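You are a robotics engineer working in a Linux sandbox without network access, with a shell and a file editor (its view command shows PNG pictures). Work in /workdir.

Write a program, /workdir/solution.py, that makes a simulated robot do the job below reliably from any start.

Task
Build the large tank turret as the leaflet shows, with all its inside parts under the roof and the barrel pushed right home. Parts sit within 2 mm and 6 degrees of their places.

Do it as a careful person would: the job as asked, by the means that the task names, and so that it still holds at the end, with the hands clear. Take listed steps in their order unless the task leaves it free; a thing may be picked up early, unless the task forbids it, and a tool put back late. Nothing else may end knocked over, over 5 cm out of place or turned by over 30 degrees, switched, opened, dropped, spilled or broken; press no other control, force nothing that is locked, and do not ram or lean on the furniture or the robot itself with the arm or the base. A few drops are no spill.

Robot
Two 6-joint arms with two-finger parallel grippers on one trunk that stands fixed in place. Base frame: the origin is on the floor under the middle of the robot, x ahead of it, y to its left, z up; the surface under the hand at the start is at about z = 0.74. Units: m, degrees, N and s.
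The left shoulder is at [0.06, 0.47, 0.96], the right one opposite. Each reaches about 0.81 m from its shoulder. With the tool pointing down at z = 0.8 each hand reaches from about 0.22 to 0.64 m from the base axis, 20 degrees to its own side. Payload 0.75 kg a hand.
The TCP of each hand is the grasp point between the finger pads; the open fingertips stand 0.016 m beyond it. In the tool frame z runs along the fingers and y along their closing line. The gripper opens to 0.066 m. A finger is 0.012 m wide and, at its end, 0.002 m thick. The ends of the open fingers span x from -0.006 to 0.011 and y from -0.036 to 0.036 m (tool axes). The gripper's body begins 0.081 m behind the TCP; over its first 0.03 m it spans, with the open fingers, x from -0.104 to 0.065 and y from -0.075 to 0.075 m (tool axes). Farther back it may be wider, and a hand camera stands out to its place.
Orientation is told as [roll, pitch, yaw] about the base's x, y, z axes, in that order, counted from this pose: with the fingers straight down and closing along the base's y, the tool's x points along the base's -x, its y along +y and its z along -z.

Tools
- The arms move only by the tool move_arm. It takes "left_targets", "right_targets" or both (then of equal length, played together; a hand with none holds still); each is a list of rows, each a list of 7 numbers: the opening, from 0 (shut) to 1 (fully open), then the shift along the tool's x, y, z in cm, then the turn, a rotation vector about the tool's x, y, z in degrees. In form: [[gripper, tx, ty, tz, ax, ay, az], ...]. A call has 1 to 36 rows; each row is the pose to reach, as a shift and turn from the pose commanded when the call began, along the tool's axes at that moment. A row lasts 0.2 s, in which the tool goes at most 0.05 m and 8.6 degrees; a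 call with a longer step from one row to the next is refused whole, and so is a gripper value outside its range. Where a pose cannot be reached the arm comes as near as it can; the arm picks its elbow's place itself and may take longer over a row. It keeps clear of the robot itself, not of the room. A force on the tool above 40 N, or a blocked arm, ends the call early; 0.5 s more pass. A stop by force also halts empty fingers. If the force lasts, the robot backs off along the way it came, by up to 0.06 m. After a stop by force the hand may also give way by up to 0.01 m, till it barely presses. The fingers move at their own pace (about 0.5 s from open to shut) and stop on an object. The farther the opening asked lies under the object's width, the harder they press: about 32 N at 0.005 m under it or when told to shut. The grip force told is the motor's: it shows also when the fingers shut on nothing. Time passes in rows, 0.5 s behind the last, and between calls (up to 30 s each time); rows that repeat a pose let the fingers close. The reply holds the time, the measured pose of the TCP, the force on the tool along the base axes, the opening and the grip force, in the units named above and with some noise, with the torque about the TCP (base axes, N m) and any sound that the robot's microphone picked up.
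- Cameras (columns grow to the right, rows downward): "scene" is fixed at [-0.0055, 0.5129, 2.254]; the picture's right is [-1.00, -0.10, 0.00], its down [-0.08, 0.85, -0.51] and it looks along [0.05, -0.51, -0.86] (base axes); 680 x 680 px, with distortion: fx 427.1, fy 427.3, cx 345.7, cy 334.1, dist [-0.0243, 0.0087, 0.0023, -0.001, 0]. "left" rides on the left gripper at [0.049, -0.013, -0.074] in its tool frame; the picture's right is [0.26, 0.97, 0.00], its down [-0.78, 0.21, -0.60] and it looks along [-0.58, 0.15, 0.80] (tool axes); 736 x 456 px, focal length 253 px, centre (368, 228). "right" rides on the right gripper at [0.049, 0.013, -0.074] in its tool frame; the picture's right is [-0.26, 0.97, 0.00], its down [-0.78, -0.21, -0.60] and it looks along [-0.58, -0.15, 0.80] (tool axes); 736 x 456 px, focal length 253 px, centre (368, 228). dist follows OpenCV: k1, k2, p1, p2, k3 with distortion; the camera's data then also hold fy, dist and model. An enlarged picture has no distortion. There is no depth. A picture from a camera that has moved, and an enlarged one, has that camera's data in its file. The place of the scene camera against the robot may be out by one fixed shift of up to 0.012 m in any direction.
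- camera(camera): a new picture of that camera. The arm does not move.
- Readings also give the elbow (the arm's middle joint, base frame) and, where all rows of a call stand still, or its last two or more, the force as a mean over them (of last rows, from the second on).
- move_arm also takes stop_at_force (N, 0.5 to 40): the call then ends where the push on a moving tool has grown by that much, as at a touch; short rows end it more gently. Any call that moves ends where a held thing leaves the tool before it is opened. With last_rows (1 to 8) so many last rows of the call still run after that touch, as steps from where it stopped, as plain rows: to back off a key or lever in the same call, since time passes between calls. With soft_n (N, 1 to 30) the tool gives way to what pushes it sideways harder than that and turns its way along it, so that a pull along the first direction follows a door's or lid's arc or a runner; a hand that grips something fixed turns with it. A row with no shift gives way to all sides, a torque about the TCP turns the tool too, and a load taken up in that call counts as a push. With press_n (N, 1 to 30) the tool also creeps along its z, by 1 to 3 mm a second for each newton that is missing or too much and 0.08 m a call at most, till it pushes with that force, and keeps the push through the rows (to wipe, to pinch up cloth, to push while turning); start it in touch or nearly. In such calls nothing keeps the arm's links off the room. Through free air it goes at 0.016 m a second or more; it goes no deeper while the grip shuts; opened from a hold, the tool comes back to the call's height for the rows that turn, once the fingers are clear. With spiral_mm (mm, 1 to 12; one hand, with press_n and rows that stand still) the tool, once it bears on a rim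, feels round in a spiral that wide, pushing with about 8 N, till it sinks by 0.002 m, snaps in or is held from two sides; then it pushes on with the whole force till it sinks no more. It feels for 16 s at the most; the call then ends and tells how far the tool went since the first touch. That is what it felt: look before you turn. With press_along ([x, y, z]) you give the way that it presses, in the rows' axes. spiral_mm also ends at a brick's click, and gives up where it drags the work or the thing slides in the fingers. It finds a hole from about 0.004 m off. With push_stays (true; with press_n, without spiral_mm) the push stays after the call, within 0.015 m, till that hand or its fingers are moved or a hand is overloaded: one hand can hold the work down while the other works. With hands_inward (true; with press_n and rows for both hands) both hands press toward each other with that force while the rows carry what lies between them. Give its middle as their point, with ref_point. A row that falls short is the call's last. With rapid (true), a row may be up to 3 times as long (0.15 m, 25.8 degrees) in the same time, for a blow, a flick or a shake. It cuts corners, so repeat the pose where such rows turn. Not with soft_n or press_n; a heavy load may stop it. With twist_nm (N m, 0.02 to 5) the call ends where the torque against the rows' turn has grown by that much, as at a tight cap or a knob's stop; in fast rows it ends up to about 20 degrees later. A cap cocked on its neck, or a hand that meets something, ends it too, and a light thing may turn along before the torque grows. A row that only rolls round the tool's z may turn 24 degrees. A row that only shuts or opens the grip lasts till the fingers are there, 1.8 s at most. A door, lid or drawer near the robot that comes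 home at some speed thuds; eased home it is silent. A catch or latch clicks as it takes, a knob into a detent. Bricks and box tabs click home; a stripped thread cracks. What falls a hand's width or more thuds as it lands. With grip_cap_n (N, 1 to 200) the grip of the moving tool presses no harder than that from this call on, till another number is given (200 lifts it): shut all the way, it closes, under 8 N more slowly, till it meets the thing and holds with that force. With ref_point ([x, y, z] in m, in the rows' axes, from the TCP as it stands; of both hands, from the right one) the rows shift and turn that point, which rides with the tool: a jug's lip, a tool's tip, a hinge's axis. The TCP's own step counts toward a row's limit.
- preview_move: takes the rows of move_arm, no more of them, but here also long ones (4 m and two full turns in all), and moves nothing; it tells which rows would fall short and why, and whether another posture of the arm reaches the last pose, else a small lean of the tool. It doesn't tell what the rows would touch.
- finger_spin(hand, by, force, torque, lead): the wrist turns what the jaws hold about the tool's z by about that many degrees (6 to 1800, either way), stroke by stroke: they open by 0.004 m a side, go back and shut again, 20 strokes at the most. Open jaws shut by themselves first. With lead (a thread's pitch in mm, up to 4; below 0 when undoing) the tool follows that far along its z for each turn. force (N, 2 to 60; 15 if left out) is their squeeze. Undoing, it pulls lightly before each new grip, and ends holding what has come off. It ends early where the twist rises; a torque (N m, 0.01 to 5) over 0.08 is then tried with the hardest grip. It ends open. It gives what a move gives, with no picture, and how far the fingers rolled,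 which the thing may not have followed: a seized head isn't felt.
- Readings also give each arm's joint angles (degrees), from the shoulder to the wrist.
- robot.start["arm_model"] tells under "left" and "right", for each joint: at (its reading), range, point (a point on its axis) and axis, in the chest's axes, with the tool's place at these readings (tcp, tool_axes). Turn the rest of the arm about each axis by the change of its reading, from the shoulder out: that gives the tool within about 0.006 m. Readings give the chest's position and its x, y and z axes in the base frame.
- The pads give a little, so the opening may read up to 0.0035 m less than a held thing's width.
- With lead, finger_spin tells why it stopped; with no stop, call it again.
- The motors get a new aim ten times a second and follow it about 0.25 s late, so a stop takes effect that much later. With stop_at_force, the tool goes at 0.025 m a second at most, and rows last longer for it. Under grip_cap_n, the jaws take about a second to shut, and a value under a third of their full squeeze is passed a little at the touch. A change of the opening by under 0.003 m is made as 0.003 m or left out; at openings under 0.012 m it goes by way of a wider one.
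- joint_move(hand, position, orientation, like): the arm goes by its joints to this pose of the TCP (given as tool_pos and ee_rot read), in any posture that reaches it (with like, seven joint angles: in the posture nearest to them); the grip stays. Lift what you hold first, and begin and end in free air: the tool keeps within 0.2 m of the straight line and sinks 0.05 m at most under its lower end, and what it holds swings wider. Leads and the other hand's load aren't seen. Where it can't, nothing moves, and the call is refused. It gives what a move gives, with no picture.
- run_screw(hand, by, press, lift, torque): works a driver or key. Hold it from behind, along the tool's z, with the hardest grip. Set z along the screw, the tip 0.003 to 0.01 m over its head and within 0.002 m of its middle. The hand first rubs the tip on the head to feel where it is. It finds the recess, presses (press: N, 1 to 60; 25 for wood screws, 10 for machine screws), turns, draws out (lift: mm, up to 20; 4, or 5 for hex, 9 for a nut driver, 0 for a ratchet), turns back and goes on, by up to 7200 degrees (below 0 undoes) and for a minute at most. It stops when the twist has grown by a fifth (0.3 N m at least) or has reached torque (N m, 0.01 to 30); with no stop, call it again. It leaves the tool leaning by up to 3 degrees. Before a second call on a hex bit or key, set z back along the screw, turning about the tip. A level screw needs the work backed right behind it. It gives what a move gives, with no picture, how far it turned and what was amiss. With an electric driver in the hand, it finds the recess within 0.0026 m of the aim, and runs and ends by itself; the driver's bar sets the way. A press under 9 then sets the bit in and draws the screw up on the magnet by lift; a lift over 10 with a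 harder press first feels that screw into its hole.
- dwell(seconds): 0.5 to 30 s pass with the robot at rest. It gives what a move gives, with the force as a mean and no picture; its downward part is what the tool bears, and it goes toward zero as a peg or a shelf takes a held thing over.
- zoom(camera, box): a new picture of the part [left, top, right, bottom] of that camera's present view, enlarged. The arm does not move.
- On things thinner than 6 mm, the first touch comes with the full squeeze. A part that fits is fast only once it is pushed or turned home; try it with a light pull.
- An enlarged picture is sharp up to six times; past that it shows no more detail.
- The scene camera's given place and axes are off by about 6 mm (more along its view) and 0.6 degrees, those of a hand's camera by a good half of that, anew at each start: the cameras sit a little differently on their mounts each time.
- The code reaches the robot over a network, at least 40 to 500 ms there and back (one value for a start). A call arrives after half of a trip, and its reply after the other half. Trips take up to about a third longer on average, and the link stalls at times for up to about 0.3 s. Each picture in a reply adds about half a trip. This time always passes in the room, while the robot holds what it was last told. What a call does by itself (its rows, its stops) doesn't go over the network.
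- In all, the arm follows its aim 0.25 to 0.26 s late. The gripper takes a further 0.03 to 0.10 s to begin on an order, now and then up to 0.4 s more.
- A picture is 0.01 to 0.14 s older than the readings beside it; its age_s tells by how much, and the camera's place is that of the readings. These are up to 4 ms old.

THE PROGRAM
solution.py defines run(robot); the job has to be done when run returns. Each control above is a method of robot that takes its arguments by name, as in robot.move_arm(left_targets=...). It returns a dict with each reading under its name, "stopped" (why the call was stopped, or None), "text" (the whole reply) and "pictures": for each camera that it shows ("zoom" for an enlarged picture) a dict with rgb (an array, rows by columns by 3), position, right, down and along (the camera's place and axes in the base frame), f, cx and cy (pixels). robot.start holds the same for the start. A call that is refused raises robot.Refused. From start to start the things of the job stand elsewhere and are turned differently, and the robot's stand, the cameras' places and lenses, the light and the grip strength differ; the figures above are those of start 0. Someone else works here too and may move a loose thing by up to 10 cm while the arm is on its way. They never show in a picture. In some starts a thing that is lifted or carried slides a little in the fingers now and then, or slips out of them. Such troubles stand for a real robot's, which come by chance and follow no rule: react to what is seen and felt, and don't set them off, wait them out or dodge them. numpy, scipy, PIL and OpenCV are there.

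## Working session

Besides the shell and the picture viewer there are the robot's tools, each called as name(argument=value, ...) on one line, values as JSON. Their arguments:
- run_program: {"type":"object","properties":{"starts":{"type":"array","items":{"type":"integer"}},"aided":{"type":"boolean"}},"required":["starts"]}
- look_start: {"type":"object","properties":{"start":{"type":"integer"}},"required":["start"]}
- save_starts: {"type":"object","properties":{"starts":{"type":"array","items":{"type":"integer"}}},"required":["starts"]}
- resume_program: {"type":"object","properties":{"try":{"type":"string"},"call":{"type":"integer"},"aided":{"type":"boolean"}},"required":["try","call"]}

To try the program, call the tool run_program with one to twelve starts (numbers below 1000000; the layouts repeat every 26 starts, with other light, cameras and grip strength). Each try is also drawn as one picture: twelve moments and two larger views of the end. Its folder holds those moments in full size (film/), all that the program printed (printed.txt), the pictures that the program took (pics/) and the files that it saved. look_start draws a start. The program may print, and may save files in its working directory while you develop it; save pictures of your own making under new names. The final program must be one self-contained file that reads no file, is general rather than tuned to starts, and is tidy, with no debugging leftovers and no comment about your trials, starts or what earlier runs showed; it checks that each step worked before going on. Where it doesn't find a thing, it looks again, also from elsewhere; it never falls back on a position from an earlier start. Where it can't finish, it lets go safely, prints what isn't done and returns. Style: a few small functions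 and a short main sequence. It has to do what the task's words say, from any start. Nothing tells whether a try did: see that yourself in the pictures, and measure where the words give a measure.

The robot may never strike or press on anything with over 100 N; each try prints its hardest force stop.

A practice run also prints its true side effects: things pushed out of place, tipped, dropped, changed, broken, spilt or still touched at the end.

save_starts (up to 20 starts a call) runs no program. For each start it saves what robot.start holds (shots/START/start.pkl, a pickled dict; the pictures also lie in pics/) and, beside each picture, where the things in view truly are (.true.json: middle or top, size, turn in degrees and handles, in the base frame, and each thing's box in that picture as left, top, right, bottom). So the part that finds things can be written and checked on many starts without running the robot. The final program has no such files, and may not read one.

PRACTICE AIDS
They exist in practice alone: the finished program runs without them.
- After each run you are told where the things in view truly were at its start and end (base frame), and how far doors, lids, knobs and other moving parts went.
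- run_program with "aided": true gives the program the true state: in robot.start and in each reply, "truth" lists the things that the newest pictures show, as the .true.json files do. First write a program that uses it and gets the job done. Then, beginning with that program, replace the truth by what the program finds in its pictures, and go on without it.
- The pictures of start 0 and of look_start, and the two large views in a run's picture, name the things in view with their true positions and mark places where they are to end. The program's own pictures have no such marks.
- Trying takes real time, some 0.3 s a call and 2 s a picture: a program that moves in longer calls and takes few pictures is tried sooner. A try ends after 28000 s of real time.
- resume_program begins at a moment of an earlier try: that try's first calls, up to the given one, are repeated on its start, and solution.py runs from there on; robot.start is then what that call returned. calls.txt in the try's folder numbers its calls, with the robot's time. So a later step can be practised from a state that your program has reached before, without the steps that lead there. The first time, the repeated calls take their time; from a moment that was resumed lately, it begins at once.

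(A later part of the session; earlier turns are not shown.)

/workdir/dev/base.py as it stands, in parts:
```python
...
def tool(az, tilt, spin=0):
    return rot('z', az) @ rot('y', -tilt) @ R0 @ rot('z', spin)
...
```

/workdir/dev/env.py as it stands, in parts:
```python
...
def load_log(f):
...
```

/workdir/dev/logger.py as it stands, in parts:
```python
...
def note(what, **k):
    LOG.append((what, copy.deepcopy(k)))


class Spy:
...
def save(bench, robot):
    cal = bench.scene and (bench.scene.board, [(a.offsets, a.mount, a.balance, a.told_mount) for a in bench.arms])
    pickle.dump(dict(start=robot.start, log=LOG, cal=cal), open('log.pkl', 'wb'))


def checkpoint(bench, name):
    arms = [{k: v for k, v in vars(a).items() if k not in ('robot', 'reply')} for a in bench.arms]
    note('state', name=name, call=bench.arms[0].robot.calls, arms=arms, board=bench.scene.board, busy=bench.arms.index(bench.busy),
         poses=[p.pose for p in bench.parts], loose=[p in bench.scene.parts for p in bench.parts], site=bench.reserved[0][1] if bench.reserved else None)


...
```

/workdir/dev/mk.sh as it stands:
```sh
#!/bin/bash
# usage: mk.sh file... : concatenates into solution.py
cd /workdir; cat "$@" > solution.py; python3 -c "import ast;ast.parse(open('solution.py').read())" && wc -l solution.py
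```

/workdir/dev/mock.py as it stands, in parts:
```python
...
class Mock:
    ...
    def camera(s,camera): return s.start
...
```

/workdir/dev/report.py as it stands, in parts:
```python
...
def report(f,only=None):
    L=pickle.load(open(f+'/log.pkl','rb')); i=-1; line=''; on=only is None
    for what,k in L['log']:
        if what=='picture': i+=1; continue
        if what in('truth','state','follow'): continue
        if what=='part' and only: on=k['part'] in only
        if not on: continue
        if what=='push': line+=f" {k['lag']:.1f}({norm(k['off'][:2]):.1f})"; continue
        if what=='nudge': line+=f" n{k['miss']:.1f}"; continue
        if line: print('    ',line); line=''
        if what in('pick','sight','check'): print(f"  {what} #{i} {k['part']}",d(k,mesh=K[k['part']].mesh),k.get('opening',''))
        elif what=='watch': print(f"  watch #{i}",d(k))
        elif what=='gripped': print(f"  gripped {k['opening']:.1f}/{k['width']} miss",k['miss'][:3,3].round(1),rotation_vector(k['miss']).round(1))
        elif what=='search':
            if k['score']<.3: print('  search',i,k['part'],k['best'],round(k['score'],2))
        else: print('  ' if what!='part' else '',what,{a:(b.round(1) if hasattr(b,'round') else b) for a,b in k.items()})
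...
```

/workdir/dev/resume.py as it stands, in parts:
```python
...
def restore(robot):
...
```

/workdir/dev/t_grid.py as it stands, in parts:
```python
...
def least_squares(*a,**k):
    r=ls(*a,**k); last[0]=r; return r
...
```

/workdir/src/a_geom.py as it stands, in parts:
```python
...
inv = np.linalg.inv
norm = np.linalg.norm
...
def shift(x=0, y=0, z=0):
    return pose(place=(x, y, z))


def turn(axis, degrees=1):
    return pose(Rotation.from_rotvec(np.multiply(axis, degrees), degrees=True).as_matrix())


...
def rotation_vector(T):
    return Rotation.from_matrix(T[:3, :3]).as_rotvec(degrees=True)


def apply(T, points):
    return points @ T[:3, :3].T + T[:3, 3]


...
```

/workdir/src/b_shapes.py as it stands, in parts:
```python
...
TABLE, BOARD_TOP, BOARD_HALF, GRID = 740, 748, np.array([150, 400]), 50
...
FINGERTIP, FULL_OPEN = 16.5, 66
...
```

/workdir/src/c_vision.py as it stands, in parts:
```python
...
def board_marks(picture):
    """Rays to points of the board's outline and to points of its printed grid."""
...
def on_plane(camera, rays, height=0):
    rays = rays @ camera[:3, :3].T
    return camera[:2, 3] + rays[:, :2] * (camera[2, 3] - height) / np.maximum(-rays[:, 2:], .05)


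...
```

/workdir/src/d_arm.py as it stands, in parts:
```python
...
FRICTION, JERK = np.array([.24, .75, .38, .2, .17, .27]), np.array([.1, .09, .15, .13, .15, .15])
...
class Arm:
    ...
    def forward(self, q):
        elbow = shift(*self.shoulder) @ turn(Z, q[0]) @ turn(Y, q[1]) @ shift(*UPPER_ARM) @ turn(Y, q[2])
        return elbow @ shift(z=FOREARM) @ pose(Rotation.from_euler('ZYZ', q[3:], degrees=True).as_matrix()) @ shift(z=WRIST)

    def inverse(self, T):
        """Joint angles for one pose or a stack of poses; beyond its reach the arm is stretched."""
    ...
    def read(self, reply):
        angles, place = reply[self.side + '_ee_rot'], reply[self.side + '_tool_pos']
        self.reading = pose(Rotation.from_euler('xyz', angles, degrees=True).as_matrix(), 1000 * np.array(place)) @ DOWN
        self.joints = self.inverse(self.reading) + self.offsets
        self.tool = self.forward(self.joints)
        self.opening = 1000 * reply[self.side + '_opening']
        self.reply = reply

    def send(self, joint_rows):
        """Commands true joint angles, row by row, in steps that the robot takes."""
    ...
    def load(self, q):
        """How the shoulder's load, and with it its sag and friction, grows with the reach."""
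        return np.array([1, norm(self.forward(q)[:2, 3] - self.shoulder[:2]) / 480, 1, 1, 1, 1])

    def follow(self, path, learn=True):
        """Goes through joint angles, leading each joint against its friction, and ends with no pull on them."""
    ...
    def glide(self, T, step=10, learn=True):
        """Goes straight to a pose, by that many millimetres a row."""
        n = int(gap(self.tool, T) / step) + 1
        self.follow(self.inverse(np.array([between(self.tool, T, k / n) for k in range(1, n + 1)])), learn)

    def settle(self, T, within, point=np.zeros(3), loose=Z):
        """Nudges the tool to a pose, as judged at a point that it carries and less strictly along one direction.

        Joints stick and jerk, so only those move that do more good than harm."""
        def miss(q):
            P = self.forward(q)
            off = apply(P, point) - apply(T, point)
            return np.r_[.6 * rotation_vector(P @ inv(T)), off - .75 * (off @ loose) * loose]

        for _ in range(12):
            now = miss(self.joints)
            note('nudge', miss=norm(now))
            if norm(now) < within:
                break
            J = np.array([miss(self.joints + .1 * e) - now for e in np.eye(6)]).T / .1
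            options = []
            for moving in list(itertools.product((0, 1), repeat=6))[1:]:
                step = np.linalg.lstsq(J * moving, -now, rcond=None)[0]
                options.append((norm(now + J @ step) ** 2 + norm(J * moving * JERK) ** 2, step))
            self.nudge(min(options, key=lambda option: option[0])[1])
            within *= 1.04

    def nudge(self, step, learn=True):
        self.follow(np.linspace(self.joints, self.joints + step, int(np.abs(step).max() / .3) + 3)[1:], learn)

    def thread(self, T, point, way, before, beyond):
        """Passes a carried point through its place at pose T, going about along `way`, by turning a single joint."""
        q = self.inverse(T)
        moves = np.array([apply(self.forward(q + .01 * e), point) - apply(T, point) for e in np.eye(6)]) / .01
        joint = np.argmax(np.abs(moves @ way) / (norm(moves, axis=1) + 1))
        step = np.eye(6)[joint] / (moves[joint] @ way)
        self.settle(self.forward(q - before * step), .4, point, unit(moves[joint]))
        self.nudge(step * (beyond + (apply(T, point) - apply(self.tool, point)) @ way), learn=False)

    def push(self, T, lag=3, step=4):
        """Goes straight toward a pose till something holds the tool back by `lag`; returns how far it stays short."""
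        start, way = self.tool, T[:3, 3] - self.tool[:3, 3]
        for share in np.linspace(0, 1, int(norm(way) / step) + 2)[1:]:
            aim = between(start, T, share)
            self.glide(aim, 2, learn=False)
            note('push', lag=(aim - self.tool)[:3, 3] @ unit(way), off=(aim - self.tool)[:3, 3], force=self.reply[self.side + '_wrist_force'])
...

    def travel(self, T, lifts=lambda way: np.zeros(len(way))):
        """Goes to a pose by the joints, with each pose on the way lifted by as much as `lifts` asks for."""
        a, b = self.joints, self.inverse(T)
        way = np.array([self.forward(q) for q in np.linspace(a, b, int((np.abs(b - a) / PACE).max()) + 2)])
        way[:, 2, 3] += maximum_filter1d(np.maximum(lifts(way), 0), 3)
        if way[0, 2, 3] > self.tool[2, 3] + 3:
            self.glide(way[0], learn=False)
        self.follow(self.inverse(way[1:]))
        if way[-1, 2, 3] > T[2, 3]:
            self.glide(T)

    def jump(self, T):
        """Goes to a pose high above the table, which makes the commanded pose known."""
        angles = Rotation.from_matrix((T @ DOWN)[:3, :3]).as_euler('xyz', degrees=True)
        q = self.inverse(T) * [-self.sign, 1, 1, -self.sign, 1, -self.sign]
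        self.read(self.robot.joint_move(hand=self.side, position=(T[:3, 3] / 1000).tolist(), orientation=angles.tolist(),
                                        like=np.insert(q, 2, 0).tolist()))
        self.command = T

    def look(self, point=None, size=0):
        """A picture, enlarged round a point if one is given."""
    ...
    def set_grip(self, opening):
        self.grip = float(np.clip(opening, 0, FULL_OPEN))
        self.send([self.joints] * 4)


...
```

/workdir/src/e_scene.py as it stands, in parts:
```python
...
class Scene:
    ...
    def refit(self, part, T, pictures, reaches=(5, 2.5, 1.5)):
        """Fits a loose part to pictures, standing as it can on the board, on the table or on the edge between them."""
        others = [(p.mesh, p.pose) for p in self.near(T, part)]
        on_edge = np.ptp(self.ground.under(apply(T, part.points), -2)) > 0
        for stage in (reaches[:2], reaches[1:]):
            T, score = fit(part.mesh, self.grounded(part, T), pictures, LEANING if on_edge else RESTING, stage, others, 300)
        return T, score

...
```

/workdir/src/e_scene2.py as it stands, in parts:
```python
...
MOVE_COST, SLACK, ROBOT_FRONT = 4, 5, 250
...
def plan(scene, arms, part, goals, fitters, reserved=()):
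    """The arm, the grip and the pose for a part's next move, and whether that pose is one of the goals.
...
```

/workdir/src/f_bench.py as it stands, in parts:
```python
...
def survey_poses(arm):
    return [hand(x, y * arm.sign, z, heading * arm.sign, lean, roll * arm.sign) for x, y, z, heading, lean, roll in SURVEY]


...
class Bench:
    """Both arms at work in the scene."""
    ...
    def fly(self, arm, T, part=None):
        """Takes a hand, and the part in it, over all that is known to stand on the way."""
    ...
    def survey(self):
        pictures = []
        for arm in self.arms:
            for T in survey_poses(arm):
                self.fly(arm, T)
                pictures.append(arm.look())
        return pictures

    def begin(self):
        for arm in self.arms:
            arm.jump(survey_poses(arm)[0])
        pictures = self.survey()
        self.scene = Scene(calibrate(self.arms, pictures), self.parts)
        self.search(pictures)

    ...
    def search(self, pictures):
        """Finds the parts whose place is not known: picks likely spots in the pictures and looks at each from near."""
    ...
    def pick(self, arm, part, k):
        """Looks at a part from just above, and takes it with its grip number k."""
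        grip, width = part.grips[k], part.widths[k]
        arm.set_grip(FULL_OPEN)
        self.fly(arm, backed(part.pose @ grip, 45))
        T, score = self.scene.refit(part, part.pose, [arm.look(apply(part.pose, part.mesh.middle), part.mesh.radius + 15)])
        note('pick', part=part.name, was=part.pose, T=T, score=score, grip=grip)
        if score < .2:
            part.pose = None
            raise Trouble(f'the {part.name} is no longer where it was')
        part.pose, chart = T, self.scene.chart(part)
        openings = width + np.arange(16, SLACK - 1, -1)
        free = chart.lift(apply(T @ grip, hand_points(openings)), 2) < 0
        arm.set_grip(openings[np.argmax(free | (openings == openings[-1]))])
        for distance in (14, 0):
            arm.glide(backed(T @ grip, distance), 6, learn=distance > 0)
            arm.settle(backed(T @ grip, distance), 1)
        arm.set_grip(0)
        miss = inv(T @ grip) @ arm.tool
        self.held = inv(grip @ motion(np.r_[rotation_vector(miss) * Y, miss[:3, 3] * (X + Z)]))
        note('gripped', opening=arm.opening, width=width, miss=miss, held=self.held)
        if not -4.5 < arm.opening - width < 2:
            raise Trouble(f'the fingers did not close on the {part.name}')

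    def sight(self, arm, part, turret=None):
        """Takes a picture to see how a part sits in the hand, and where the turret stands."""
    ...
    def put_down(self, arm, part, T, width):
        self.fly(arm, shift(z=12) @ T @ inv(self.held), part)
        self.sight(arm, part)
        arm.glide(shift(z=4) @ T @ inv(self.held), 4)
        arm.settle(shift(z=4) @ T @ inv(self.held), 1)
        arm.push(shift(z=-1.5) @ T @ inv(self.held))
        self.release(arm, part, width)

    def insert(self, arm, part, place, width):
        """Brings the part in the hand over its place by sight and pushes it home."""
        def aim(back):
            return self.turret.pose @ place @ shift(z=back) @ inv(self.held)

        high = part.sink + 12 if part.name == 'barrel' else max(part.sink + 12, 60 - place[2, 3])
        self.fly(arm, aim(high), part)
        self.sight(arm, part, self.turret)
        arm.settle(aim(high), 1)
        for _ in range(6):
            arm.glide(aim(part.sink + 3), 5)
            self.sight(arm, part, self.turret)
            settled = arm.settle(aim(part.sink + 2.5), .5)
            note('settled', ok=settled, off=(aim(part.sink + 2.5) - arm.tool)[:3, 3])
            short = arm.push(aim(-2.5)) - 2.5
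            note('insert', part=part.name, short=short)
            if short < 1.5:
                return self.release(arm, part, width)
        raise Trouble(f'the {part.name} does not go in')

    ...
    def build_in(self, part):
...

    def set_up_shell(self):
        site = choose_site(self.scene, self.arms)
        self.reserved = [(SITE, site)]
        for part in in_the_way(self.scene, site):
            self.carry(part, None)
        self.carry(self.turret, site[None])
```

```bash
cd /workdir; python3 - <<'EOF'
import pickle,numpy as np
np.set_printoptions(suppress=True,precision=2,linewidth=220)
out=pickle.load(open('runs/024_start2/out.pkl','rb'))
for o in out[:16]: print(o[0][:2],o[3][[0,1,3,4,5,6]],o[2])
for n in ('slow','fast','vert','vertfast','dither'):
    Q=np.array([o[1] for o in out if o[0]==n]); P=np.array([o[2] for o in out if o[0]==n])
    print(n,'q mean',Q.mean(0),'sd',Q.std(0),'p mean',P.mean(0),'sd',P.std(0))
EOF
```

```text
up [ 40.6  31.9  83.5   1.9  64.1 -69.6] [1.14 1.14 5.3 ]
do [ 40.6  32.8  83.5   1.8  64.  -69.6] [ 0.17  1.94 -1.59]
up [ 40.6  32.   83.5   1.8  64.1 -69.6] [1.24 1.13 4.31]
do [ 40.6  33.   83.5   1.7  64.3 -69.6] [-0.41  2.76 -3.49]
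up [ 40.6  32.3  83.4   1.7  64.5 -69.6] [0.58 2.15 2.71]
do [ 40.6  32.9  83.4   1.6  64.5 -69.6] [-0.4   3.16 -2.18]
up [ 40.6  32.2  83.4   1.7  64.4 -69.6] [0.77 1.95 4.01]
do [ 40.6  32.9  83.4   1.7  64.6 -69.6] [-0.6   3.07 -1.89]
up [ 40.6  32.1  83.3   1.6  64.6 -69.6] [0.78 2.16 5.12]
do [ 40.6  32.6  83.4   1.5  64.6 -69.6] [0.1  2.85 0.13]
up [ 40.6  31.7  83.3   1.5  64.3 -69.6] [2.26 1.12 7.94]
do [ 40.6  32.4  83.4   1.5  64.3 -69.6] [1.37 1.92 1.53]
up [ 40.6  31.7  83.3   1.6  64.1 -69.6] [3.04 0.5  8.33]
do [ 40.6  32.4  83.3   1.4  64.  -69.6] [2.56 1.3  2.54]
up [ 40.6  31.6  83.3   1.5  64.  -69.6] [3.44 0.4  8.84]
do [ 40.6  32.4  83.3   1.5  64.1 -69.6] [2.26 1.41 2.23]
slow q mean [-0.03  0.12 -0.12  0.01  0.04 -0.09] sd [0.05 0.05 0.12 0.07 0.14 0.12] p mean [ 0.11 -0.4  -0.46] sd [0.45 0.64 0.38]
fast q mean [-0.07  0.08 -0.02 -0.04  0.02  0.  ] sd [0.1  0.08 0.13 0.09 0.12 0.21] p mean [-0.6  -0.47 -0.56] sd [0.48 0.74 0.42]
vert q mean [-0.09  0.12 -0.24  0.03  0.13 -0.08] sd [0.02 0.08 0.17 0.03 0.12 0.03] p mean [ 0.06 -0.98  0.09] sd [0.55 0.47 0.52]
vertfast q mean [-0.1   0.12 -0.2   0.03  0.   -0.09] sd [0.02 0.11 0.14 0.05 0.16 0.03] p mean [ 0.18 -1.16 -0.06] sd [0.35 0.26 0.56]
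dither q mean [-0.02  0.05 -0.13  0.01 -0.04 -0.07] sd [0.07 0.13 0.1  0.06 0.14 0.07] p mean [ 0.46 -0.63  0.21] sd [0.36 0.51 1.26]
```

```bash
cd /workdir && cat > dev/x_ins.py <<'EOF'


def run(robot):
    bench = restore(robot)
    part = bench.parts[2]; t = bench.turret
    try:
        arm, k, T, done = plan(bench.scene, bench.arms, part, t.pose @ part.places, bench.arms[:1], bench.reserved)
        place = inv(t.pose) @ T
        bench.pick(arm, part, k)
        aim = lambda back, off=np.eye(4): t.pose @ place @ off @ shift(z=back) @ inv(bench.held)
        def err():
            e = inv(aim(0) @ bench.held) @ arm.tool @ bench.held
            return np.r_[e[:3, 3], rotation_vector(e)[2]]
        bench.fly(arm, aim(56), part); bench.sight(arm, part, t); arm.settle(aim(56), 1)
        for off in (shift(), shift(1), shift(-1), shift(0, 1), shift(0, -1), shift(2), shift(-2), shift(0, 2), shift(0, -2), turn(Z, 3), turn(Z, -3), shift(-1.5, -1.5)):
            arm.glide(aim(part.sink + 4), 5)
            bench.sight(arm, part, t)
            arm.settle(aim(part.sink + 2, off), .6, bench.held[:3, 3])
            arm.glide(aim(part.sink - 4, off), 3, False)
            out = [off[:2, 3], err()]
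            for _ in range(2):
                if err()[2] < 3: break
                q = arm.inverse(aim(err()[2] - 2.5, off)); lead = arm.load(q) * FRICTION * [0, 1, 0, 0, 0, 0]
                a = np.radians(np.arange(12) * 75)
                arm.send([q + lead + [0, 0, 0, .7 * np.cos(x), .7 * np.sin(x), 2 * np.sin(1.4 * x)] for x in a] + [q + lead, q])
                out.append(err())
            print(*out)
    finally:
        save(bench, robot)
EOF
python3 dev/resume.py 019_start2 radio x_ins
```

```text
1220 solution.py
call 125
```

resume_program(try="019_start2", call=125)

```text
start 2: the program ran to its end; ended at 577 s after 119 calls; force stops 0; side effects: cast radio is still touched; picture: runs/025_start2/film.png
truly, at the start (base frame, m): model breech middle [0.314, 0.316, 0.762], turned 142.0 degrees; model radio middle [0.436, 0.376, 0.761], turned -91.0 degrees; stowage rack middle [0.499, 0.256, 0.763], turned 156.0 degrees; round turret seat middle [0.386, 0.044, 0.761], turned -127.0 degrees; round turret seat middle [0.504, -0.14, 0.761], turned 89.0 degrees; turret roof middle [0.562, 0.389, 0.76], turned 17.0 degrees; turret cupola middle [0.53, -0.233, 0.759], turned 73.0 degrees; wide cupola hatch middle [0.46, -0.294, 0.758], turned 165.0 degrees; small roof hatch middle [0.382, -0.357, 0.755], turned 101.0 degrees; turret mantlet middle [0.556, -0.142, 0.763], turned -130.0 degrees; model barrel middle [0.339, -0.164, 0.754], turned 107.0 degrees; turret project board middle [0.485, 0.05, 0.752], turned -90.0 degrees; large turret shell middle [0.54, 0.099, 0.773], turned -90.0 degrees
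truly, at the end (base frame, m): model breech middle [0.314, 0.316, 0.762], turned 142.0 degrees; model radio middle [0.403, 0.146, 0.766], turned 66.0 degrees; stowage rack middle [0.402, 0.235, 0.767], turned 67.0 degrees; round turret seat middle [0.386, 0.044, 0.761], turned -127.0 degrees; round turret seat middle [0.504, -0.14, 0.761], turned 89.0 degrees; turret roof middle [0.562, 0.389, 0.76], turned 17.0 degrees; turret cupola middle [0.53, -0.233, 0.759], turned 73.0 degrees; wide cupola hatch middle [0.46, -0.294, 0.758], turned 165.0 degrees; small roof hatch middle [0.382, -0.358, 0.754], turned 101.0 degrees; turret mantlet middle [0.556, -0.142, 0.763], turned -130.0 degrees; model barrel middle [0.339, -0.164, 0.754], turned 107.0 degrees; large turret shell middle [0.378, 0.182, 0.773], turned -113.0 degrees; turret project board middle [0.485, 0.05, 0.752], turned -90.0 degrees; turret leaflet middle [0.772, 0.008, 0.873], turned -83.0 degrees; duster middle [0.581, -0.612, 0.756], its own corners [[0.523, -0.676, 0.741], [0.483, -0.604, 0.743], [0.667, -0.594, 0.741], [0.647, -0.681, 0.741]], 27% lying open
[0. 0.] [-0.1  2.6  5.   0.3] [-0.3  2.5  2.8  0.2]
[1. 0.] [1.8 2.3 5.8 0. ] [ 0.5 -0.4  2.1 -0.3]
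[-1.  0.] [-0.5  1.5  4.1  0.1] [-0.4  1.1  2.7 -0.2]
[0. 1.] [0.7 2.2 5.1 0.2] [-0.8 -0.3  1.3 -0.2]
[ 0. -1.] [-0.6  0.1  4.1 -0.1] [-0.4 -0.4  1.3 -0.1]
[2. 0.] [2.9 2.4 5.9 0.1] [ 2.4  3.6  6.  -0.1] [2.9 3.3 6.  0. ]
[-2.  0.] [-1.3  1.4  4.   0.1] [-1.5  1.7  0.6  0. ]
[0. 2.] [ 1.9  4.8  6.  -0.1] [ 1.3  5.9  6.1 -0. ] [ 1.3  6.3  5.9 -0.1]
[ 0. -2.] [ 0.1 -0.   5.1 -0.3] [ 0.4 -1.2  1.  -0.1]
[0. 0.] [1.4 1.2 5.7 2.9] [0.9 2.5 5.8 2.9] [-0.3  3.1  5.6  2.9]
[0. 0.] [ 2.4  2.7  6.2 -3.1] [ 1.3  3.   6.  -2.9] [-0.   2.9  5.8 -3.6]
[-1.5 -1.5] [-2.3  0.1  4.1  0.3] [-1.2 -1.9  0.4 -0.2]
```

```bash
cd /workdir; python3 dev/report.py runs/025_start2 | grep "watch\|sight" | paste - - | cut -c1-130
```

```text
  watch #1 d[ 0.4 -0.5 -0. ] r[-0.3 -0.4  0.2] s0.53	  sight #1 radio d[-0.3  0.4  0. ] r[-0.  -0.   0.1] s0.60 28.9
  watch #2 d[ 0.1 -0.5  0.2] r[-0.2  0.   0. ] s0.49	  sight #2 radio d[-0.   0.1  0. ] r[0. 0. 0.] s0.60 28.9
  watch #3 d[ 0.4 -1.1 -0. ] r[ 0.1 -0.1  0. ] s0.50	  sight #3 radio d[0. 0. 0.] r[0. 0. 0.] s0.62 28.9
  watch #4 d[-1.1 -1.3  0.2] r[-0.   0.  -0.6] s0.49	  sight #4 radio d[ 0. -0.  0.] r[ 0. -0.  0.] s0.56 28.9
  watch #5 d[ 0.  -0.4  0. ] r[ 0.  -0.  -0.1] s0.50	  sight #5 radio d[-0.  0.  0.] r[0. 0. 0.] s0.55 28.9
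  watch #6 d[-0.7 -0.1  0. ] r[ 0.  -0.  -0.4] s0.50	  sight #6 radio d[ 0. -0.  0.] r[-0.  0.  0.] s0.57 28.9
  watch #7 d[-2.1  0.1 -0. ] r[ 0.   0.1 -0.2] s0.51	  sight #7 radio d[ 0. -0.  0.] r[-0. -0.  0.] s0.61 28.9
  watch #8 d[ 0.2 -0.2 -0.5] r[-0.6  0.4  0. ] s0.52	  sight #8 radio d[-0.  0.  0.] r[0. 0. 0.] s0.63 28.9
  watch #9 d[0.3 0.2 0.1] r[ 0.1 -0.1 -0.4] s0.50	  sight #9 radio d[-0. -0.  0.] r[0. 0. 0.] s0.56 28.9
  watch #10 d[ 0.  -0.3  0.2] r[-0.1 -0.   0. ] s0.51	  sight #10 radio d[-0.  0.  0.] r[0. 0. 0.] s0.60 28.9
  watch #11 d[-2.2 -0.8  0.1] r[ 0.3 -0.2 -0.3] s0.47	  sight #11 radio d[ 0.1 -0.   0. ] r[-0.  -0.1  0. ] s0.62 28.9
  watch #12 d[-0.2 -0.1 -0.3] r[-0.2  0.2 -0. ] s0.52	  sight #12 radio d[-0.1  0.   0. ] r[0. 0. 0.] s0.59 28.9
  watch #13 d[-0.1 -0.  -0. ] r[-0.1 -0.  -0.1] s0.50	  sight #13 radio d[-0.  0.  0.] r[0. 0. 0.] s0.57 28.9
```

```bash
cd /workdir && python3 - <<'EOF'
s=open('src/d_arm.py').read()
i,j=s.index("    def settle("),s.index("    def travel(")
s=s[:i]+'''    def settle(self, T, within, point=np.zeros(3), loose=Z):
        """Nudges the tool to a pose, as judged at a point that it carries and less strictly along one direction.

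        Joints stick and jerk, so only those move that do more good than harm."""
        def miss(q):
            P = self.forward(q)
            off = apply(P, point) - apply(T, point)
            return np.r_[.6 * rotation_vector(P @ inv(T)), off - .5 * (off @ loose) * loose]

        for attempt in range(12):
            now = miss(self.joints)
            note('nudge', miss=norm(now))
            if norm(now) < within * 1.05 ** attempt:
                break
            J = np.array([miss(self.joints + .1 * e) - now for e in np.eye(6)]).T / .1
            options = []
            for moving in list(itertools.product((0, 1), repeat=6))[1:]:
                step = np.linalg.lstsq(J * moving, -now, rcond=None)[0]
                options.append((norm(now + J @ step) ** 2 + norm(J * moving * JERK) ** 2, step))
            step = min(options, key=lambda option: option[0])[1]
            self.follow(np.linspace(self.joints, self.joints + step, int(np.abs(step).max() / .3) + 3)[1:])

    def wiggle(self, T, twist):
        """Presses down lightly toward a pose while the wrist circles and twists."""
        q, a = self.inverse(T), np.radians(np.arange(12) * 75)
        lead = self.load(q) * FRICTION * [0, 1, .5, 0, 0, 0]
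        circles = np.c_[np.zeros((12, 3)), .65 * np.cos(a) / max(np.sin(np.radians(q[4])), .5), .65 * np.sin(a), twist * np.sin(1.4 * a)]
        self.send([*(q + lead + circles), q + lead, q])

    def work_in(self, T, way, twist=None):
        """Goes along `way` to a pose, wiggling where the tool is held back if a twist is given; returns how far it stays short."""
        def short():
            return (T - self.tool)[:3, 3] @ way

        def aim(back):
            return shift(*-back * way) @ T

        stalls = 0
        while short() > .3 and stalls < 2:
            was = short()
            self.glide(aim(max(was - 4, -1.5)), 3, learn=False)
            note('push', lag=short(), off=(T - self.tool)[:3, 3], force=self.reply[self.side + '_wrist_force'])
            if twist and short() > max(was - 2.5, 1):
                self.wiggle(aim(short() - 2), twist)
                note('wiggle', lag=short(), off=(T - self.tool)[:3, 3])
            stalls = stalls + 1 if short() > was - .8 else 0
        return short()

'''+s[j:]
open('src/d_arm.py','w').write(s)

s=open('src/f_bench.py').read()
s=s.replace("""        arm.push(shift(z=-1.5) @ T @ inv(self.held))
""","""        arm.work_in(T @ inv(self.held), -Z)
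""")
s=s.replace("""            settled = arm.settle(aim(part.sink + 2.5), .5)
            note('settled', ok=settled, off=(aim(part.sink + 2.5) - arm.tool)[:3, 3])
            short = arm.push(aim(-2.5)) - 2.5
""","""            way = -(self.turret.pose @ place)[:3, 2]
            arm.settle(aim(part.sink + 2), .6, apply(self.held, -Z * part.sink * (part.name == 'barrel')), way)
            short = arm.work_in(aim(0), way, min(2, 70 / part.mesh.radius))
""")
s=s.replace("""        T, score = self.scene.refit(part, part.pose, [arm.look(apply(part.pose, part.mesh.middle), part.mesh.radius + 15)])
""","""        middle = apply(part.pose, part.mesh.middle)
        picture = arm.look(middle, part.mesh.radius + 15)
        T, score = self.scene.refit(part, part.pose, [picture])
""")
s=s.replace("""    def set_up_shell(self):
""","""    def recover(self):
        \"\"\"Lets go, lifts the hand away and finds what is lost.\"\"\"
        arm = self.busy
        arm.set_grip(arm.opening + SLACK if self.held is not None or arm.grip == 0 else arm.grip)
        self.held = None
        arm.glide(shift(z=max(880 - arm.tool[2, 3], 0)) @ arm.tool, learn=False)
        arm.jump(survey_poses(arm)[0])
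        arm.set_grip(FULL_OPEN)
        self.search(self.survey())

    def set_up_shell(self):
""")
open('src/f_bench.py','w').write(s)
s=open('dev/report.py').read()
s=s.replace("        if what=='nudge'","        if what=='wiggle': line+=f\" w{k['lag']:.1f}\"; continue\n        if what=='nudge'")
open('dev/report.py','w').write(s)
EOF
cat > dev/x_build.py <<'EOF'


def run(robot):
    bench = restore(robot) if 'restore' in globals() else Bench(Spy(robot))
    try:
        if not bench.scene:
            bench.begin()
            bench.set_up_shell()
        for part in bench.scene.parts[1:]:
            note('part', part=part.name, call=bench.arms[0].robot.calls); checkpoint(bench, part.name)
            try:
                bench.build_in(part)
            except Trouble as trouble:
                print(trouble)
                if part.pose is not None: raise
                bench.recover()
                bench.build_in(part)
    except Trouble as trouble:
        print(trouble)
    finally:
        save(bench, robot)
    print([p.name for p in bench.scene.parts], round(time.process_time()))
EOF
python3 dev/resume.py 019_start2 radio x_build
```

```text
1228 solution.py
call 125
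```

resume_program(try="019_start2", call=125)

```text
start 2: the program ran to its end; ended at 1647 s after 583 calls; force stops 0; side effects: cast lid is still touched; picture: runs/026_start2/film.png
truly, at the start (base frame, m): model breech middle [0.314, 0.316, 0.762], turned 142.0 degrees; model radio middle [0.436, 0.376, 0.761], turned -91.0 degrees; stowage rack middle [0.499, 0.256, 0.763], turned 156.0 degrees; round turret seat middle [0.386, 0.044, 0.761], turned -127.0 degrees; round turret seat middle [0.504, -0.14, 0.761], turned 89.0 degrees; turret roof middle [0.562, 0.389, 0.76], turned 17.0 degrees; turret cupola middle [0.53, -0.233, 0.759], turned 73.0 degrees; wide cupola hatch middle [0.46, -0.294, 0.758], turned 165.0 degrees; small roof hatch middle [0.382, -0.357, 0.755], turned 101.0 degrees; turret mantlet middle [0.556, -0.142, 0.763], turned -130.0 degrees; model barrel middle [0.339, -0.164, 0.754], turned 107.0 degrees; turret project board middle [0.485, 0.05, 0.752], turned -90.0 degrees; large turret shell middle [0.54, 0.099, 0.773], turned -90.0 degrees
truly, at the end (base frame, m): turret roof middle [0.387, 0.182, 0.804], turned -113.0 degrees; turret cupola middle [0.413, 0.174, 0.81], turned 2.0 degrees; wide cupola hatch middle [0.413, 0.174, 0.826], turned -91.0 degrees; small roof hatch middle [0.359, 0.188, 0.808], turned -113.0 degrees; turret mantlet middle [0.344, 0.081, 0.775], turned -113.0 degrees; model barrel middle [0.34, -0.164, 0.754], turned 107.0 degrees; large turret shell middle [0.385, 0.178, 0.773], turned -113.0 degrees; turret project board middle [0.485, 0.05, 0.752], turned -90.0 degrees; turret leaflet middle [0.772, 0.008, 0.873], turned -83.0 degrees; duster middle [0.581, -0.612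, 0.756], its own corners [[0.523, -0.676, 0.741], [0.483, -0.604, 0.743], [0.667, -0.594, 0.741], [0.647, -0.681, 0.741]], 27% lying open
the seat is no longer where it was
the small hatch is no longer where it was
the wide hatch does not go in
the wide hatch does not go in
['shell', 'wide hatch', 'barrel'] 37
```

```bash
cd /workdir; python3 dev/report.py runs/026_start2
```

```text
 part {'part': 'radio', 'call': 125}
   plan {'part': 'radio', 'total': np.float64(1.9)}
  pick #0 radio d[ 0.1 -0.2 -0. ] r[-0.   0.2  0.1] s0.60 
      n1.2 n1.0 n0.9
  gripped 28.9/30 miss [ 0.3  0.4 -1.6] [-0.2  0.   0. ]
  watch #1 d[ 0.2 -0.4  0.2] r[-0.3 -0.3  0.2] s0.53
  sight #1 radio d[-0.4  0.4  0. ] r[-0.  -0.   0.1] s0.55 28.9
      n3.4 n1.8 n0.9
  watch #2 d[ 0.5 -0.5  0.1] r[-0.2 -0.1 -0.1] s0.51
  sight #2 radio d[-0.   0.1  0. ] r[0. 0. 0.] s0.58 28.9
      n0.9 n0.9 n1.3 n0.9 n0.9 n1.3 n0.5 5.5(1.2) 4.3(1.6) w1.1 -0.7(0.3)
   insert {'part': 'radio', 'short': np.float64(-0.7)}
  watch #3 d[-1.3  0.3 -1. ] r[ 0.3  0.2 -0.3] s0.52
  check #3 radio d[-0.  -0.1  0.4] r[-0.1  0.3  0.9] s0.46 
 part {'part': 'seat', 'call': 157}
   plan {'part': 'seat', 'total': np.float64(1.3)}
  pick #4 seat d[ 0.3 -0.7  0.1] r[0.1 0.  1.9] s0.64 
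      n1.0 n0.9 n0.7
  gripped 20.7/22 miss [ 0.5 -0.2  0.8] [ 0.3 -0.1 -0.1]
  watch #5 d[-0.2 -0.3  0.8] r[-0.3  0.4  0.3] s0.45
  sight #5 seat d[-0.2 -0.1 -0.1] r[-0. -0. -0.] s0.50 20.7
      n2.1 n1.0
  watch #6 d[0.4 0.  0.2] r[ 0.3  0.2 -0. ] s0.42
  sight #6 seat d[-0.  -0.1  0. ] r[0. 0. 0.] s0.38 20.7
      n1.2 n0.5 11.3(0.7) 8.1(0.9) 7.6(1.6) w5.1 1.6(0.9) -0.6(0.3)
   insert {'part': 'seat', 'short': np.float64(-0.6)}
  watch #7 d[-1.1  0.1 -0.5] r[-0.5 -0.3 -0.7] s0.47
  check #7 seat d[ 0.2  0.2 -0.2] r[-0.1 -0.4 -0. ] s0.47 
 part {'part': 'seat', 'call': 185}
   plan {'part': 'seat', 'total': np.float64(6.9)}
  pick #8 seat d[4.3 4.5 0. ] r[-0.1  0.3 -0.1] s0.59 
      n1.1 n0.9 n1.2 n1.0
  gripped 20.3/22 miss [ 1.   0.5 -0.1] [-0.2  0.3 -0.1]
  sight #9 seat d[ 1.9 -0.6 -0.3] r[-0.1  1.  -0.2] s0.55 20.299999999999997
      n1.2 n0.7 -0.0(0.6)
   plan {'part': 'seat', 'total': np.float64(1.3)}
  pick #10 seat d[ 0.6 -1.7  0. ] r[0.  0.  3.3] s0.02 
   plan {'part': 'seat', 'total': np.float64(2.7)}
  pick #26 seat d[-1.8  0.2 -0. ] r[ 0.   0.  -2.6] s0.70 
      n1.1 n0.7 n0.4
  gripped 20.7/22 miss [ 0.2 -0.1 -0.6] [-0.2 -0.3 -0. ]
  watch #27 d[ 0.2  0.6 -0.3] r[ 0.5 -0.1  0.4] s0.51
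  sight #27 seat d[ 0.1 -0.3  0. ] r[ 0.  0. -0.] s0.45 20.7
      n2.0 n0.7
  watch #28 d[ 0.1 -0.4  0. ] r[0.1 0.1 0.1] s0.48
  sight #28 seat d[ 0.  -0.1 -0. ] r[ 0. -0. -0.] s0.33 20.7
      n1.3 n0.8 n0.7 n1.3 n2.0 n1.4 n0.4 11.0(0.4) 8.5(0.9) w5.8 1.8(0.1) -0.9(0.5)
   insert {'part': 'seat', 'short': np.float64(-0.9)}
  watch #29 d[ 0.3 -1.1 -0.5] r[ 0.1 -0.1 -0.1] s0.50
  check #29 seat d[ 0.1  0.  -0.2] r[-0.5 -0.6 -0. ] s0.66 
 part {'part': 'breech', 'call': 283}
   plan {'part': 'breech', 'total': np.float64(1.4)}
  pick #30 breech d[ 0.2  0.2 -0.9] r[1.6 0.1 0.5] s0.53 
      n1.9 n0.9 n1.6 n0.8
  gripped 22.6/24 miss [-0.9 -0.   0.5] [ 0.1 -0.5  0.1]
  watch #31 d[-0.4 -1.   0.3] r[-0.6  0.3  0.1] s0.48
  sight #31 breech d[ 0.2 -0.1  0. ] r[0. 0. 0.] s0.50 22.599999999999998
      n0.7
  watch #32 d[-0.4 -0.   0.4] r[-0.3 -0.2 -0.1] s0.44
  sight #32 breech d[ 0. -0.  0.] r[-0. -0.  0.] s0.50 22.599999999999998
      n1.2 n0.7 n1.3 n0.9 n0.4 4.4(1.8) -0.3(1.3)
   insert {'part': 'breech', 'short': np.float64(-0.3)}
  watch #33 d[-1.6  1.3 -0.3] r[ 0.3  0.3 -0.5] s0.48
  check #33 breech d[-0.3 -0.8 -0.4] r[-0.6 -0.3  1. ] s0.41 
 part {'part': 'mantlet', 'call': 309}
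   plan {'part': 'mantlet', 'total': np.float64(8.4)}
  pick #34 mantlet d[4.7 3.5 0.2] r[0.1 0.2 0.4] s0.52 
      n1.6 n2.5 n1.8 n3.8 n1.9 n0.4 n0.7
  gripped 19.1/22 miss [ 0.3 -0.8 -1.2] [ 0.1  0.3 -0.3]
  sight #35 mantlet d[ 4.1 -1.3  2.4] r[-0.6 -1.2  1.1] s0.43 18.700000000000003
      n1.8 n0.2 2.3(0.5) 2.3(1.8) 2.3(2.2)
   plan {'part': 'mantlet', 'total': np.float64(2.3)}
  pick #36 mantlet d[-1.3  1.1 -2.1] r[-0.1 -0.1 -1. ] s0.35 
      n0.9 n0.7
  gripped 20.7/22 miss [-0.6 -0.3  0.6] [ 0.  -0.2 -0. ]
  watch #37 d[ 0.4 -0.3 -0. ] r[-0.  -0.2 -0.2] s0.50
  sight #37 mantlet d[-1.6 -3.4  0.5] r[-1.  -0.8 -0.4] s0.71 20.7
      n3.7 n0.7
  watch #38 d[ 0.  -0.3  0. ] r[ 0.2 -0.  -0.1] s0.46
  sight #38 mantlet d[0. 0. 0.] r[ 0. -0.  0.] s0.64 20.7
      n2.6 n0.7 n0.3 30.8(0.1) 29.1(1.4) w26.8 23.8(0.3) 19.8(0.7) 15.3(0.6) 12.6(0.4) 9.5(0.5) 6.1(1.1) 2.8(1.0) 0.8(0.1) 0.8(0.5) 0.8(0.8)
   insert {'part': 'mantlet', 'short': np.float64(0.8)}
  watch #39 d[-1.1 -1.1 -0.3] r[-0.  -0.2  0.6] s0.51
  check #39 mantlet d[ 0.3 -0.1  0. ] r[ 0.6 -1.1  0.4] s0.65 
 part {'part': 'roof', 'call': 369}
   plan {'part': 'roof', 'total': np.float64(1.1)}
  pick #40 roof d[ 0.8 -0.7  0.2] r[ 1.  -0.5  0. ] s0.45 
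      n1.8 n0.5 n3.1 n0.6
  gripped 26.1/24.5 miss [ 0.2  0.  -0.1] [-0.5  0.3  0.2]
  watch #41 d[0.  0.  0.4] r[ 0.2  0.1 -0. ] s0.00
  sight #41 roof d[ 1.4 -0.3 -1.3] r[-1.4  0.4  0.4] s0.60 24.6
      n2.4 n1.6 n1.4 n0.7
  watch #42 d[0. 0. 0.] r[0. 0. 0.] s0.00
  sight #42 roof d[ 0. -0. -0.] r[-0.1  0.  -0. ] s0.61 24.6
      n0.8 n0.9 n1.1 n0.8 n0.4 5.0(0.5) 3.1(1.1) w0.9 0.8(0.2) 0.6(0.7)
   insert {'part': 'roof', 'short': np.float64(0.6)}
  watch #43 d[0. 0. 0.] r[0. 0. 0.] s0.00
  check #43 roof d[-0.8 -0.4  0.7] r[-0.4  0.1  0.2] s0.50 
 part {'part': 'small hatch', 'call': 401}
   plan {'part': 'small hatch', 'total': np.float64(8.2)}
  pick #44 small hatch d[ 4.6  5.5 -0.3] r[6.5 1.1 1.5] s0.58 
      n2.6 n1.0 n3.2 n3.9 n4.8 n5.5 n6.0 n6.6 n6.8 n7.3 n7.6 n7.5 n7.8 n8.4
  gripped 3.9/5.0 miss [ 2.3 -5.6 -5.2] [1.  0.1 0.2]
  sight #45 small hatch d[3.3 0.1 1.8] r[-3.9 -4.8  1.7] s0.57 3.9
      n3.3 n2.1 n2.2 n2.2 n2.6 n2.9 n2.8 n2.2 n2.1 n2.3 n2.1 n2.1 3.1(1.4) 3.1(2.4)
   plan {'part': 'small hatch', 'total': np.float64(1.3)}
  pick #46 small hatch d[-0.4 -2.4 -3.1] r[ 0.  -0.  -2.6] s0.08 
   plan {'part': 'small hatch', 'total': np.float64(1.4)}
  pick #62 small hatch d[-0.4  1.9  0.4] r[0.  0.2 0.2] s0.63 
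      n2.4 n1.5 n1.1 n0.7 n0.3
  gripped 3.9/5.0 miss [ 0.8  0.  -1.3] [0.  0.1 0.1]
  watch #63 d[-0.4  0.4  0.9] r[ 0.1 -0.1 -0.2] s0.50
  sight #63 small hatch d[0.1 1.2 0.8] r[ 1.1 -2.3 -0.9] s0.51 3.9
      n2.9 n1.4 n1.4 n0.9
  watch #64 d[-0.  -0.3 -0.1] r[0.1 0.1 0.2] s0.52
  sight #64 small hatch d[0. 0. 0.] r[ 0. -0. -0.] s0.44 3.9
      n1.2 n0.6 5.4(0.9) 5.0(0.9) w2.3 0.4(0.5) 0.2(0.3)
   insert {'part': 'small hatch', 'short': np.float64(0.2)}
  watch #65 d[-0.5 -0.4  0.1] r[ 0.  -0.1  0.9] s0.50
  check #65 small hatch d[ 0.6  0.2 -0. ] r[ 0.2 -0.4 -0.4] s0.43 
 part {'part': 'cupola', 'call': 526}
   plan {'part': 'cupola', 'total': np.float64(7.9)}
  pick #66 cupola d[ 4.8  5.8 -0.4] r[ -0.5   0.9 -18.5] s0.61 
      n2.3 n1.0 n1.4 n0.9
  gripped 44.1/46 miss [ 1.4  0.6 -0.1] [-0.1  0.3 -0.1]
  sight #67 cupola d[ 0.8 -1.7  0. ] r[-0.7  2.5  5.6] s0.63 44.1
      n2.4 n1.3 n0.5 1.2(1.3) 1.0(0.1) 1.0(0.1)
   plan {'part': 'cupola', 'total': np.float64(2.3)}
  pick #68 cupola d[-6.7 -1.4 -0.4] r[0.  0.2 8.2] s0.58 
      n2.2 n2.5 n0.6 n0.7
  gripped 44.5/46 miss [ 1.  -0.7 -1. ] [ 0.1  0.2 -0. ]
  watch #69 d[-0.6 -1.2 -0.2] r[-0.4  0.3 -0.1] s0.51
  sight #69 cupola d[-0.3 -0.5 -0.1] r[ 0.  0. -0.] s0.42 44.5
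      n1.4 n1.0
  watch #70 d[0.3 0.  0.3] r[ 0.  -0.1 -0.1] s0.52
  sight #70 cupola d[-0.  -0.1  0. ] r[0. 0. 0.] s0.42 44.5
      n1.4 n0.8 n1.9 n0.5 5.3(0.8) 0.3(1.3) -0.3(0.7)
   insert {'part': 'cupola', 'short': np.float64(-0.3)}
  watch #71 d[-0.5 -0.2 -0. ] r[ 0.  -0.1  0. ] s0.56
  check #71 cupola d[0.5 0.6 0. ] r[1.3 0.1 0.3] s0.42 
 part {'part': 'wide hatch', 'call': 577}
   plan {'part': 'wide hatch', 'total': np.float64(7.0)}
  pick #72 wide hatch d[ 0.7  3.1 -0.1] r[ 0.4 -0.3  3.3] s0.70 
      n1.7 n0.6 n2.6 n3.0 n3.2 n4.3 n4.8 n5.3 n5.5 n5.7 n6.1 n5.8 n5.7 n5.7
  gripped 11.3/13 miss [ 3.2  6.1 -4.5] [ 0.8  0.8 -0.1]
  sight #73 wide hatch d[-1.   1.7 -0.8] r[ 2.7 -1.2 -0.9] s0.62 11.299999999999999
      n4.1 n2.2 n1.5 n1.6 n2.1 n2.8 n1.5 n1.6 n2.2 n2.8 n2.0 n3.6 1.3(1.3) 1.3(1.4) 1.4(0.6)
   plan {'part': 'wide hatch', 'total': np.float64(1.4)}
  pick #74 wide hatch d[-0.4  0.6 -0.8] r[ 0.2  0.1 -0.7] s0.56 
      n1.8 n1.0 n0.8
  gripped 11.3/13 miss [ 0.2  0.1 -0.6] [-0.2  0.1 -0.1]
  watch #75 d[ 0.9  1.  -0.3] r[ 0.3 -0.   0.2] s0.55
  sight #75 wide hatch d[0.3 0.9 1.5] r[-0.6 -2.  -0.8] s0.50 11.299999999999999
      n3.9 n0.7
  watch #76 d[-0.6 -0.3  0. ] r[-0.1  0.3  0. ] s0.52
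  sight #76 wide hatch d[-0.  -0.1  0. ] r[-0.  0. -0.] s0.47 11.299999999999999
      n1.9 n1.0 n1.2 n0.9 n0.9 n0.8 n1.0 n0.6 6.1(1.4) w2.6 2.1(2.3) w1.9 1.8(2.7) w1.8
   insert {'part': 'wide hatch', 'short': np.float64(1.8)}
  watch #77 d[ 1.3 -0.9 -0.1] r[ 0.  -0.3 -0.5] s0.53
  sight #77 wide hatch d[ 0. -0.  0.] r[-0. -0.  0.] s0.47 11.299999999999999
      n1.1 n0.8 n1.0 n1.0 n0.5 5.7(0.9) w2.2 1.9(2.2) w1.9 1.8(2.5) w1.9
   insert {'part': 'wide hatch', 'short': np.float64(1.9)}
  watch #78 d[ 1.5 -0.7  0.1] r[ 0.1 -0.1 -0.6] s0.49
  sight #78 wide hatch d[-0.  0.  0.] r[ 0. -0.  0.] s0.49 11.299999999999999
      n1.6 n1.5 n1.0 n1.0 n1.0 n0.6 3.9(0.6) 1.7(0.7) w1.7 1.6(1.7) w1.7 1.7(1.8) w1.6
   insert {'part': 'wide hatch', 'short': np.float64(1.6)}
  watch #79 d[ 0.2 -0.3  0.1] r[-0.1  0.2 -0.2] s0.55
  sight #79 wide hatch d[-0.  0.  0.] r[ 0. -0.  0.] s0.46 11.299999999999999
      n2.2 n1.3 n0.6 5.2(0.6) 1.5(0.7) 1.5(1.2) w1.5 1.5(2.2) w1.5
   insert {'part': 'wide hatch', 'short': np.float64(1.5)}
  watch #80 d[ 0.5 -0.4 -0.3] r[-0.  -0.  -0.2] s0.52
  sight #80 wide hatch d[0. 0. 0.] r[ 0. -0.  0.] s0.47 11.299999999999999
      n1.5 n0.9 n0.8 n1.1 n0.4 4.6(1.1) 1.9(0.5) 2.1(1.1) w2.0 1.8(1.9) w1.9
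   insert {'part': 'wide hatch', 'short': np.float64(1.9)}
  watch #81 d[ 0.3 -0.3  0.3] r[ 0.  -0.1 -0.1] s0.53
  sight #81 wide hatch d[-0.  0.  0.] r[ 0. -0. -0.] s0.48 11.299999999999999
      n1.0 n0.6 4.1(1.6) 1.8(0.8) w1.8 1.5(1.4) w1.4 1.4(1.8) w1.6
   insert {'part': 'wide hatch', 'short': np.float64(1.6)}
```

```bash
cd /workdir && cat > dev/t_cam.py <<'EOF'
"camera pose from the board's marks against the predicted one, per picture"
from env import *
arms,pics,notes,B=load_log(sys.argv[1]); idx=list(map(int,sys.argv[2:])) or range(len(pics))
for i in idx:
    p=pics[i]
    if p.focus>260: continue
    rim,lines=board_marks(p)
    def misses(x,spread):
        cam=inv(B)@shift(*x[3:])@shift(*p.camera[:3,3])@turn(x[:3])@shift(*-p.camera[:3,3])@p.camera
        m=(np.abs(on_plane(cam,rim))-BOARD_HALF).max(1); off=(on_plane(cam,lines)+25)%50-25
        m=np.r_[m,off[np.arange(len(off)),np.abs(off).argmin(1)]]
        return np.r_[x/np.r_[[3]*3,[10]*3],.5*m/np.hypot(m,spread)]
    x=np.zeros(6)
    for s in (8,4,2,1): r=least_squares(misses,x,args=(s,),max_nfev=20); x=r.x
    print(i,p.arm.side[0],(p.readings).round(),'z',p.tool[2,3].round(),'rot',x[:3].round(1),'shift',x[3:].round(1),len(rim),len(lines),round((np.abs(r.fun[6:])<.35).mean(),2))
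EOF
python3 dev/t_cam.py runs/026_start2 9 $(seq 11 25) 35 45 67 73 5 31 63
```

```text
9 r [56. 47. 72. -1. 46. 20.] z 791.0 rot [ 0.3 -1.4 -0.3] shift [-8.  -2.2 -2.6] 283 1579 0.49
11 l [-23. -24. 131.  -2.  73. -23.] z 970.0 rot [-0.1 -0.6 -0. ] shift [-3.8  0.  -1.4] 127 209 0.68
12 l [-23.  -4. 113.   4.  60. -25.] z 969.0 rot [ 0.2 -0.5  0.1] shift [-2.9 -1.5 -0.6] 214 824 0.68
13 l [-24.   5. 105.   8.  45. -20.] z 969.0 rot [ 0.1 -0.7  0.1] shift [-3.3 -0.4 -1.7] 346 674 0.62
14 l [-49.  28.  72.  19.  66. -55.] z 969.0 rot [ 0.2 -0.5  0.1] shift [-1.9 -1.6 -1.6] 421 1099 0.69
15 l [-57.  15.  88.  -2.  78. -47.] z 971.0 rot [ 0.2 -0.6  0. ] shift [-2.9 -1.3 -1.8] 373 420 0.53
16 l [-39.  35.  71. -15.  84.  54.] z 900.0 rot [-0.1 -0.2  0.1] shift [-0.6  0.4 -0.3] 509 1121 0.57
17 l [-30.  24.  90.  -4.  82. -99.] z 900.0 rot [ 0.1 -0.1  0. ] shift [-0.6 -0.5  0.4] 151 640 0.68
18 r [ 22. -24. 132.   6.  71.  23.] z 970.0 rot [-1.  -1.3 -0.2] shift [-6.3  4.6  3.1] 222 214 0.6
19 r [ 22.  -3. 113.   0.  59.  25.] z 970.0 rot [-0.9 -1.3 -0.2] shift [-6.5  3.6  0.2] 357 897 0.62
20 r [ 23.   5. 106.  -3.  43.  19.] z 972.0 rot [-0.7 -1.6 -0.4] shift [-8.9  2.8 -2. ] 387 636 0.65
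21 r [ 48.  27.  73. -15.  64.  55.] z 970.0 rot [-0.9 -1.4 -0.3] shift [-7.2  4.9 -3.9] 553 1170 0.69
22 r [56. 16. 88.  6. 76. 46.] z 967.0 rot [-0.6 -1.5 -0.2] shift [-6.3  3.2  0.3] 309 346 0.55
23 r [ 38.  35.  72.  19.  81. -55.] z 899.0 rot [ 1.2 -0.6 -0.8] shift [-2.6 -5.  -0.7] 272 1348 0.7
24 r [29. 24. 91.  9. 80. 98.] z 900.0 rot [-0.8  0.5  0.2] shift [2.9 2.2 0.3] 185 902 0.75
35 r [58. 53. 61. -9. 59. 66.] z 783.0 rot [-0.8 -1.3 -0.2] shift [-7.5  2.8 -3. ] 270 1593 0.47
45 r [ 60.  59.  50. -11.  72. -93.] z 781.0 rot [ 0.8  1.5 -0.1] shift [ 0.5 -4.3 -0.6] 245 2046 0.52
67 r [53. 51. 66.  3. 48. 10.] z 784.0 rot [ 0.4 -1.3 -0.3] shift [-8.  -3.2 -2.8] 375 1783 0.45
73 r [ 51.  54.  58.  11.  61. 150.] z 781.0 rot [-1.5  1.2 -0.2] shift [ 3.5  2.3 -0.9] 107 1666 0.54
5 l [-39.  26.  99.   3.  49. -30.] z 838.0 rot [ 0.1 -0.4  0.1] shift [-1.4 -0.  -1. ] 170 1188 0.68
31 l [-37.  24. 101. -20.  52. -93.] z 843.0 rot [ 0.1 -0.2  0.1] shift [-1.   0.3 -0.1] 195 1029 0.7
63 l [-47.  23. 102.   7.  59.  61.] z 845.0 rot [ 0.1 -0.2  0.4] shift [-2.1 -1.7 -0.5] 254 714 0.63
```

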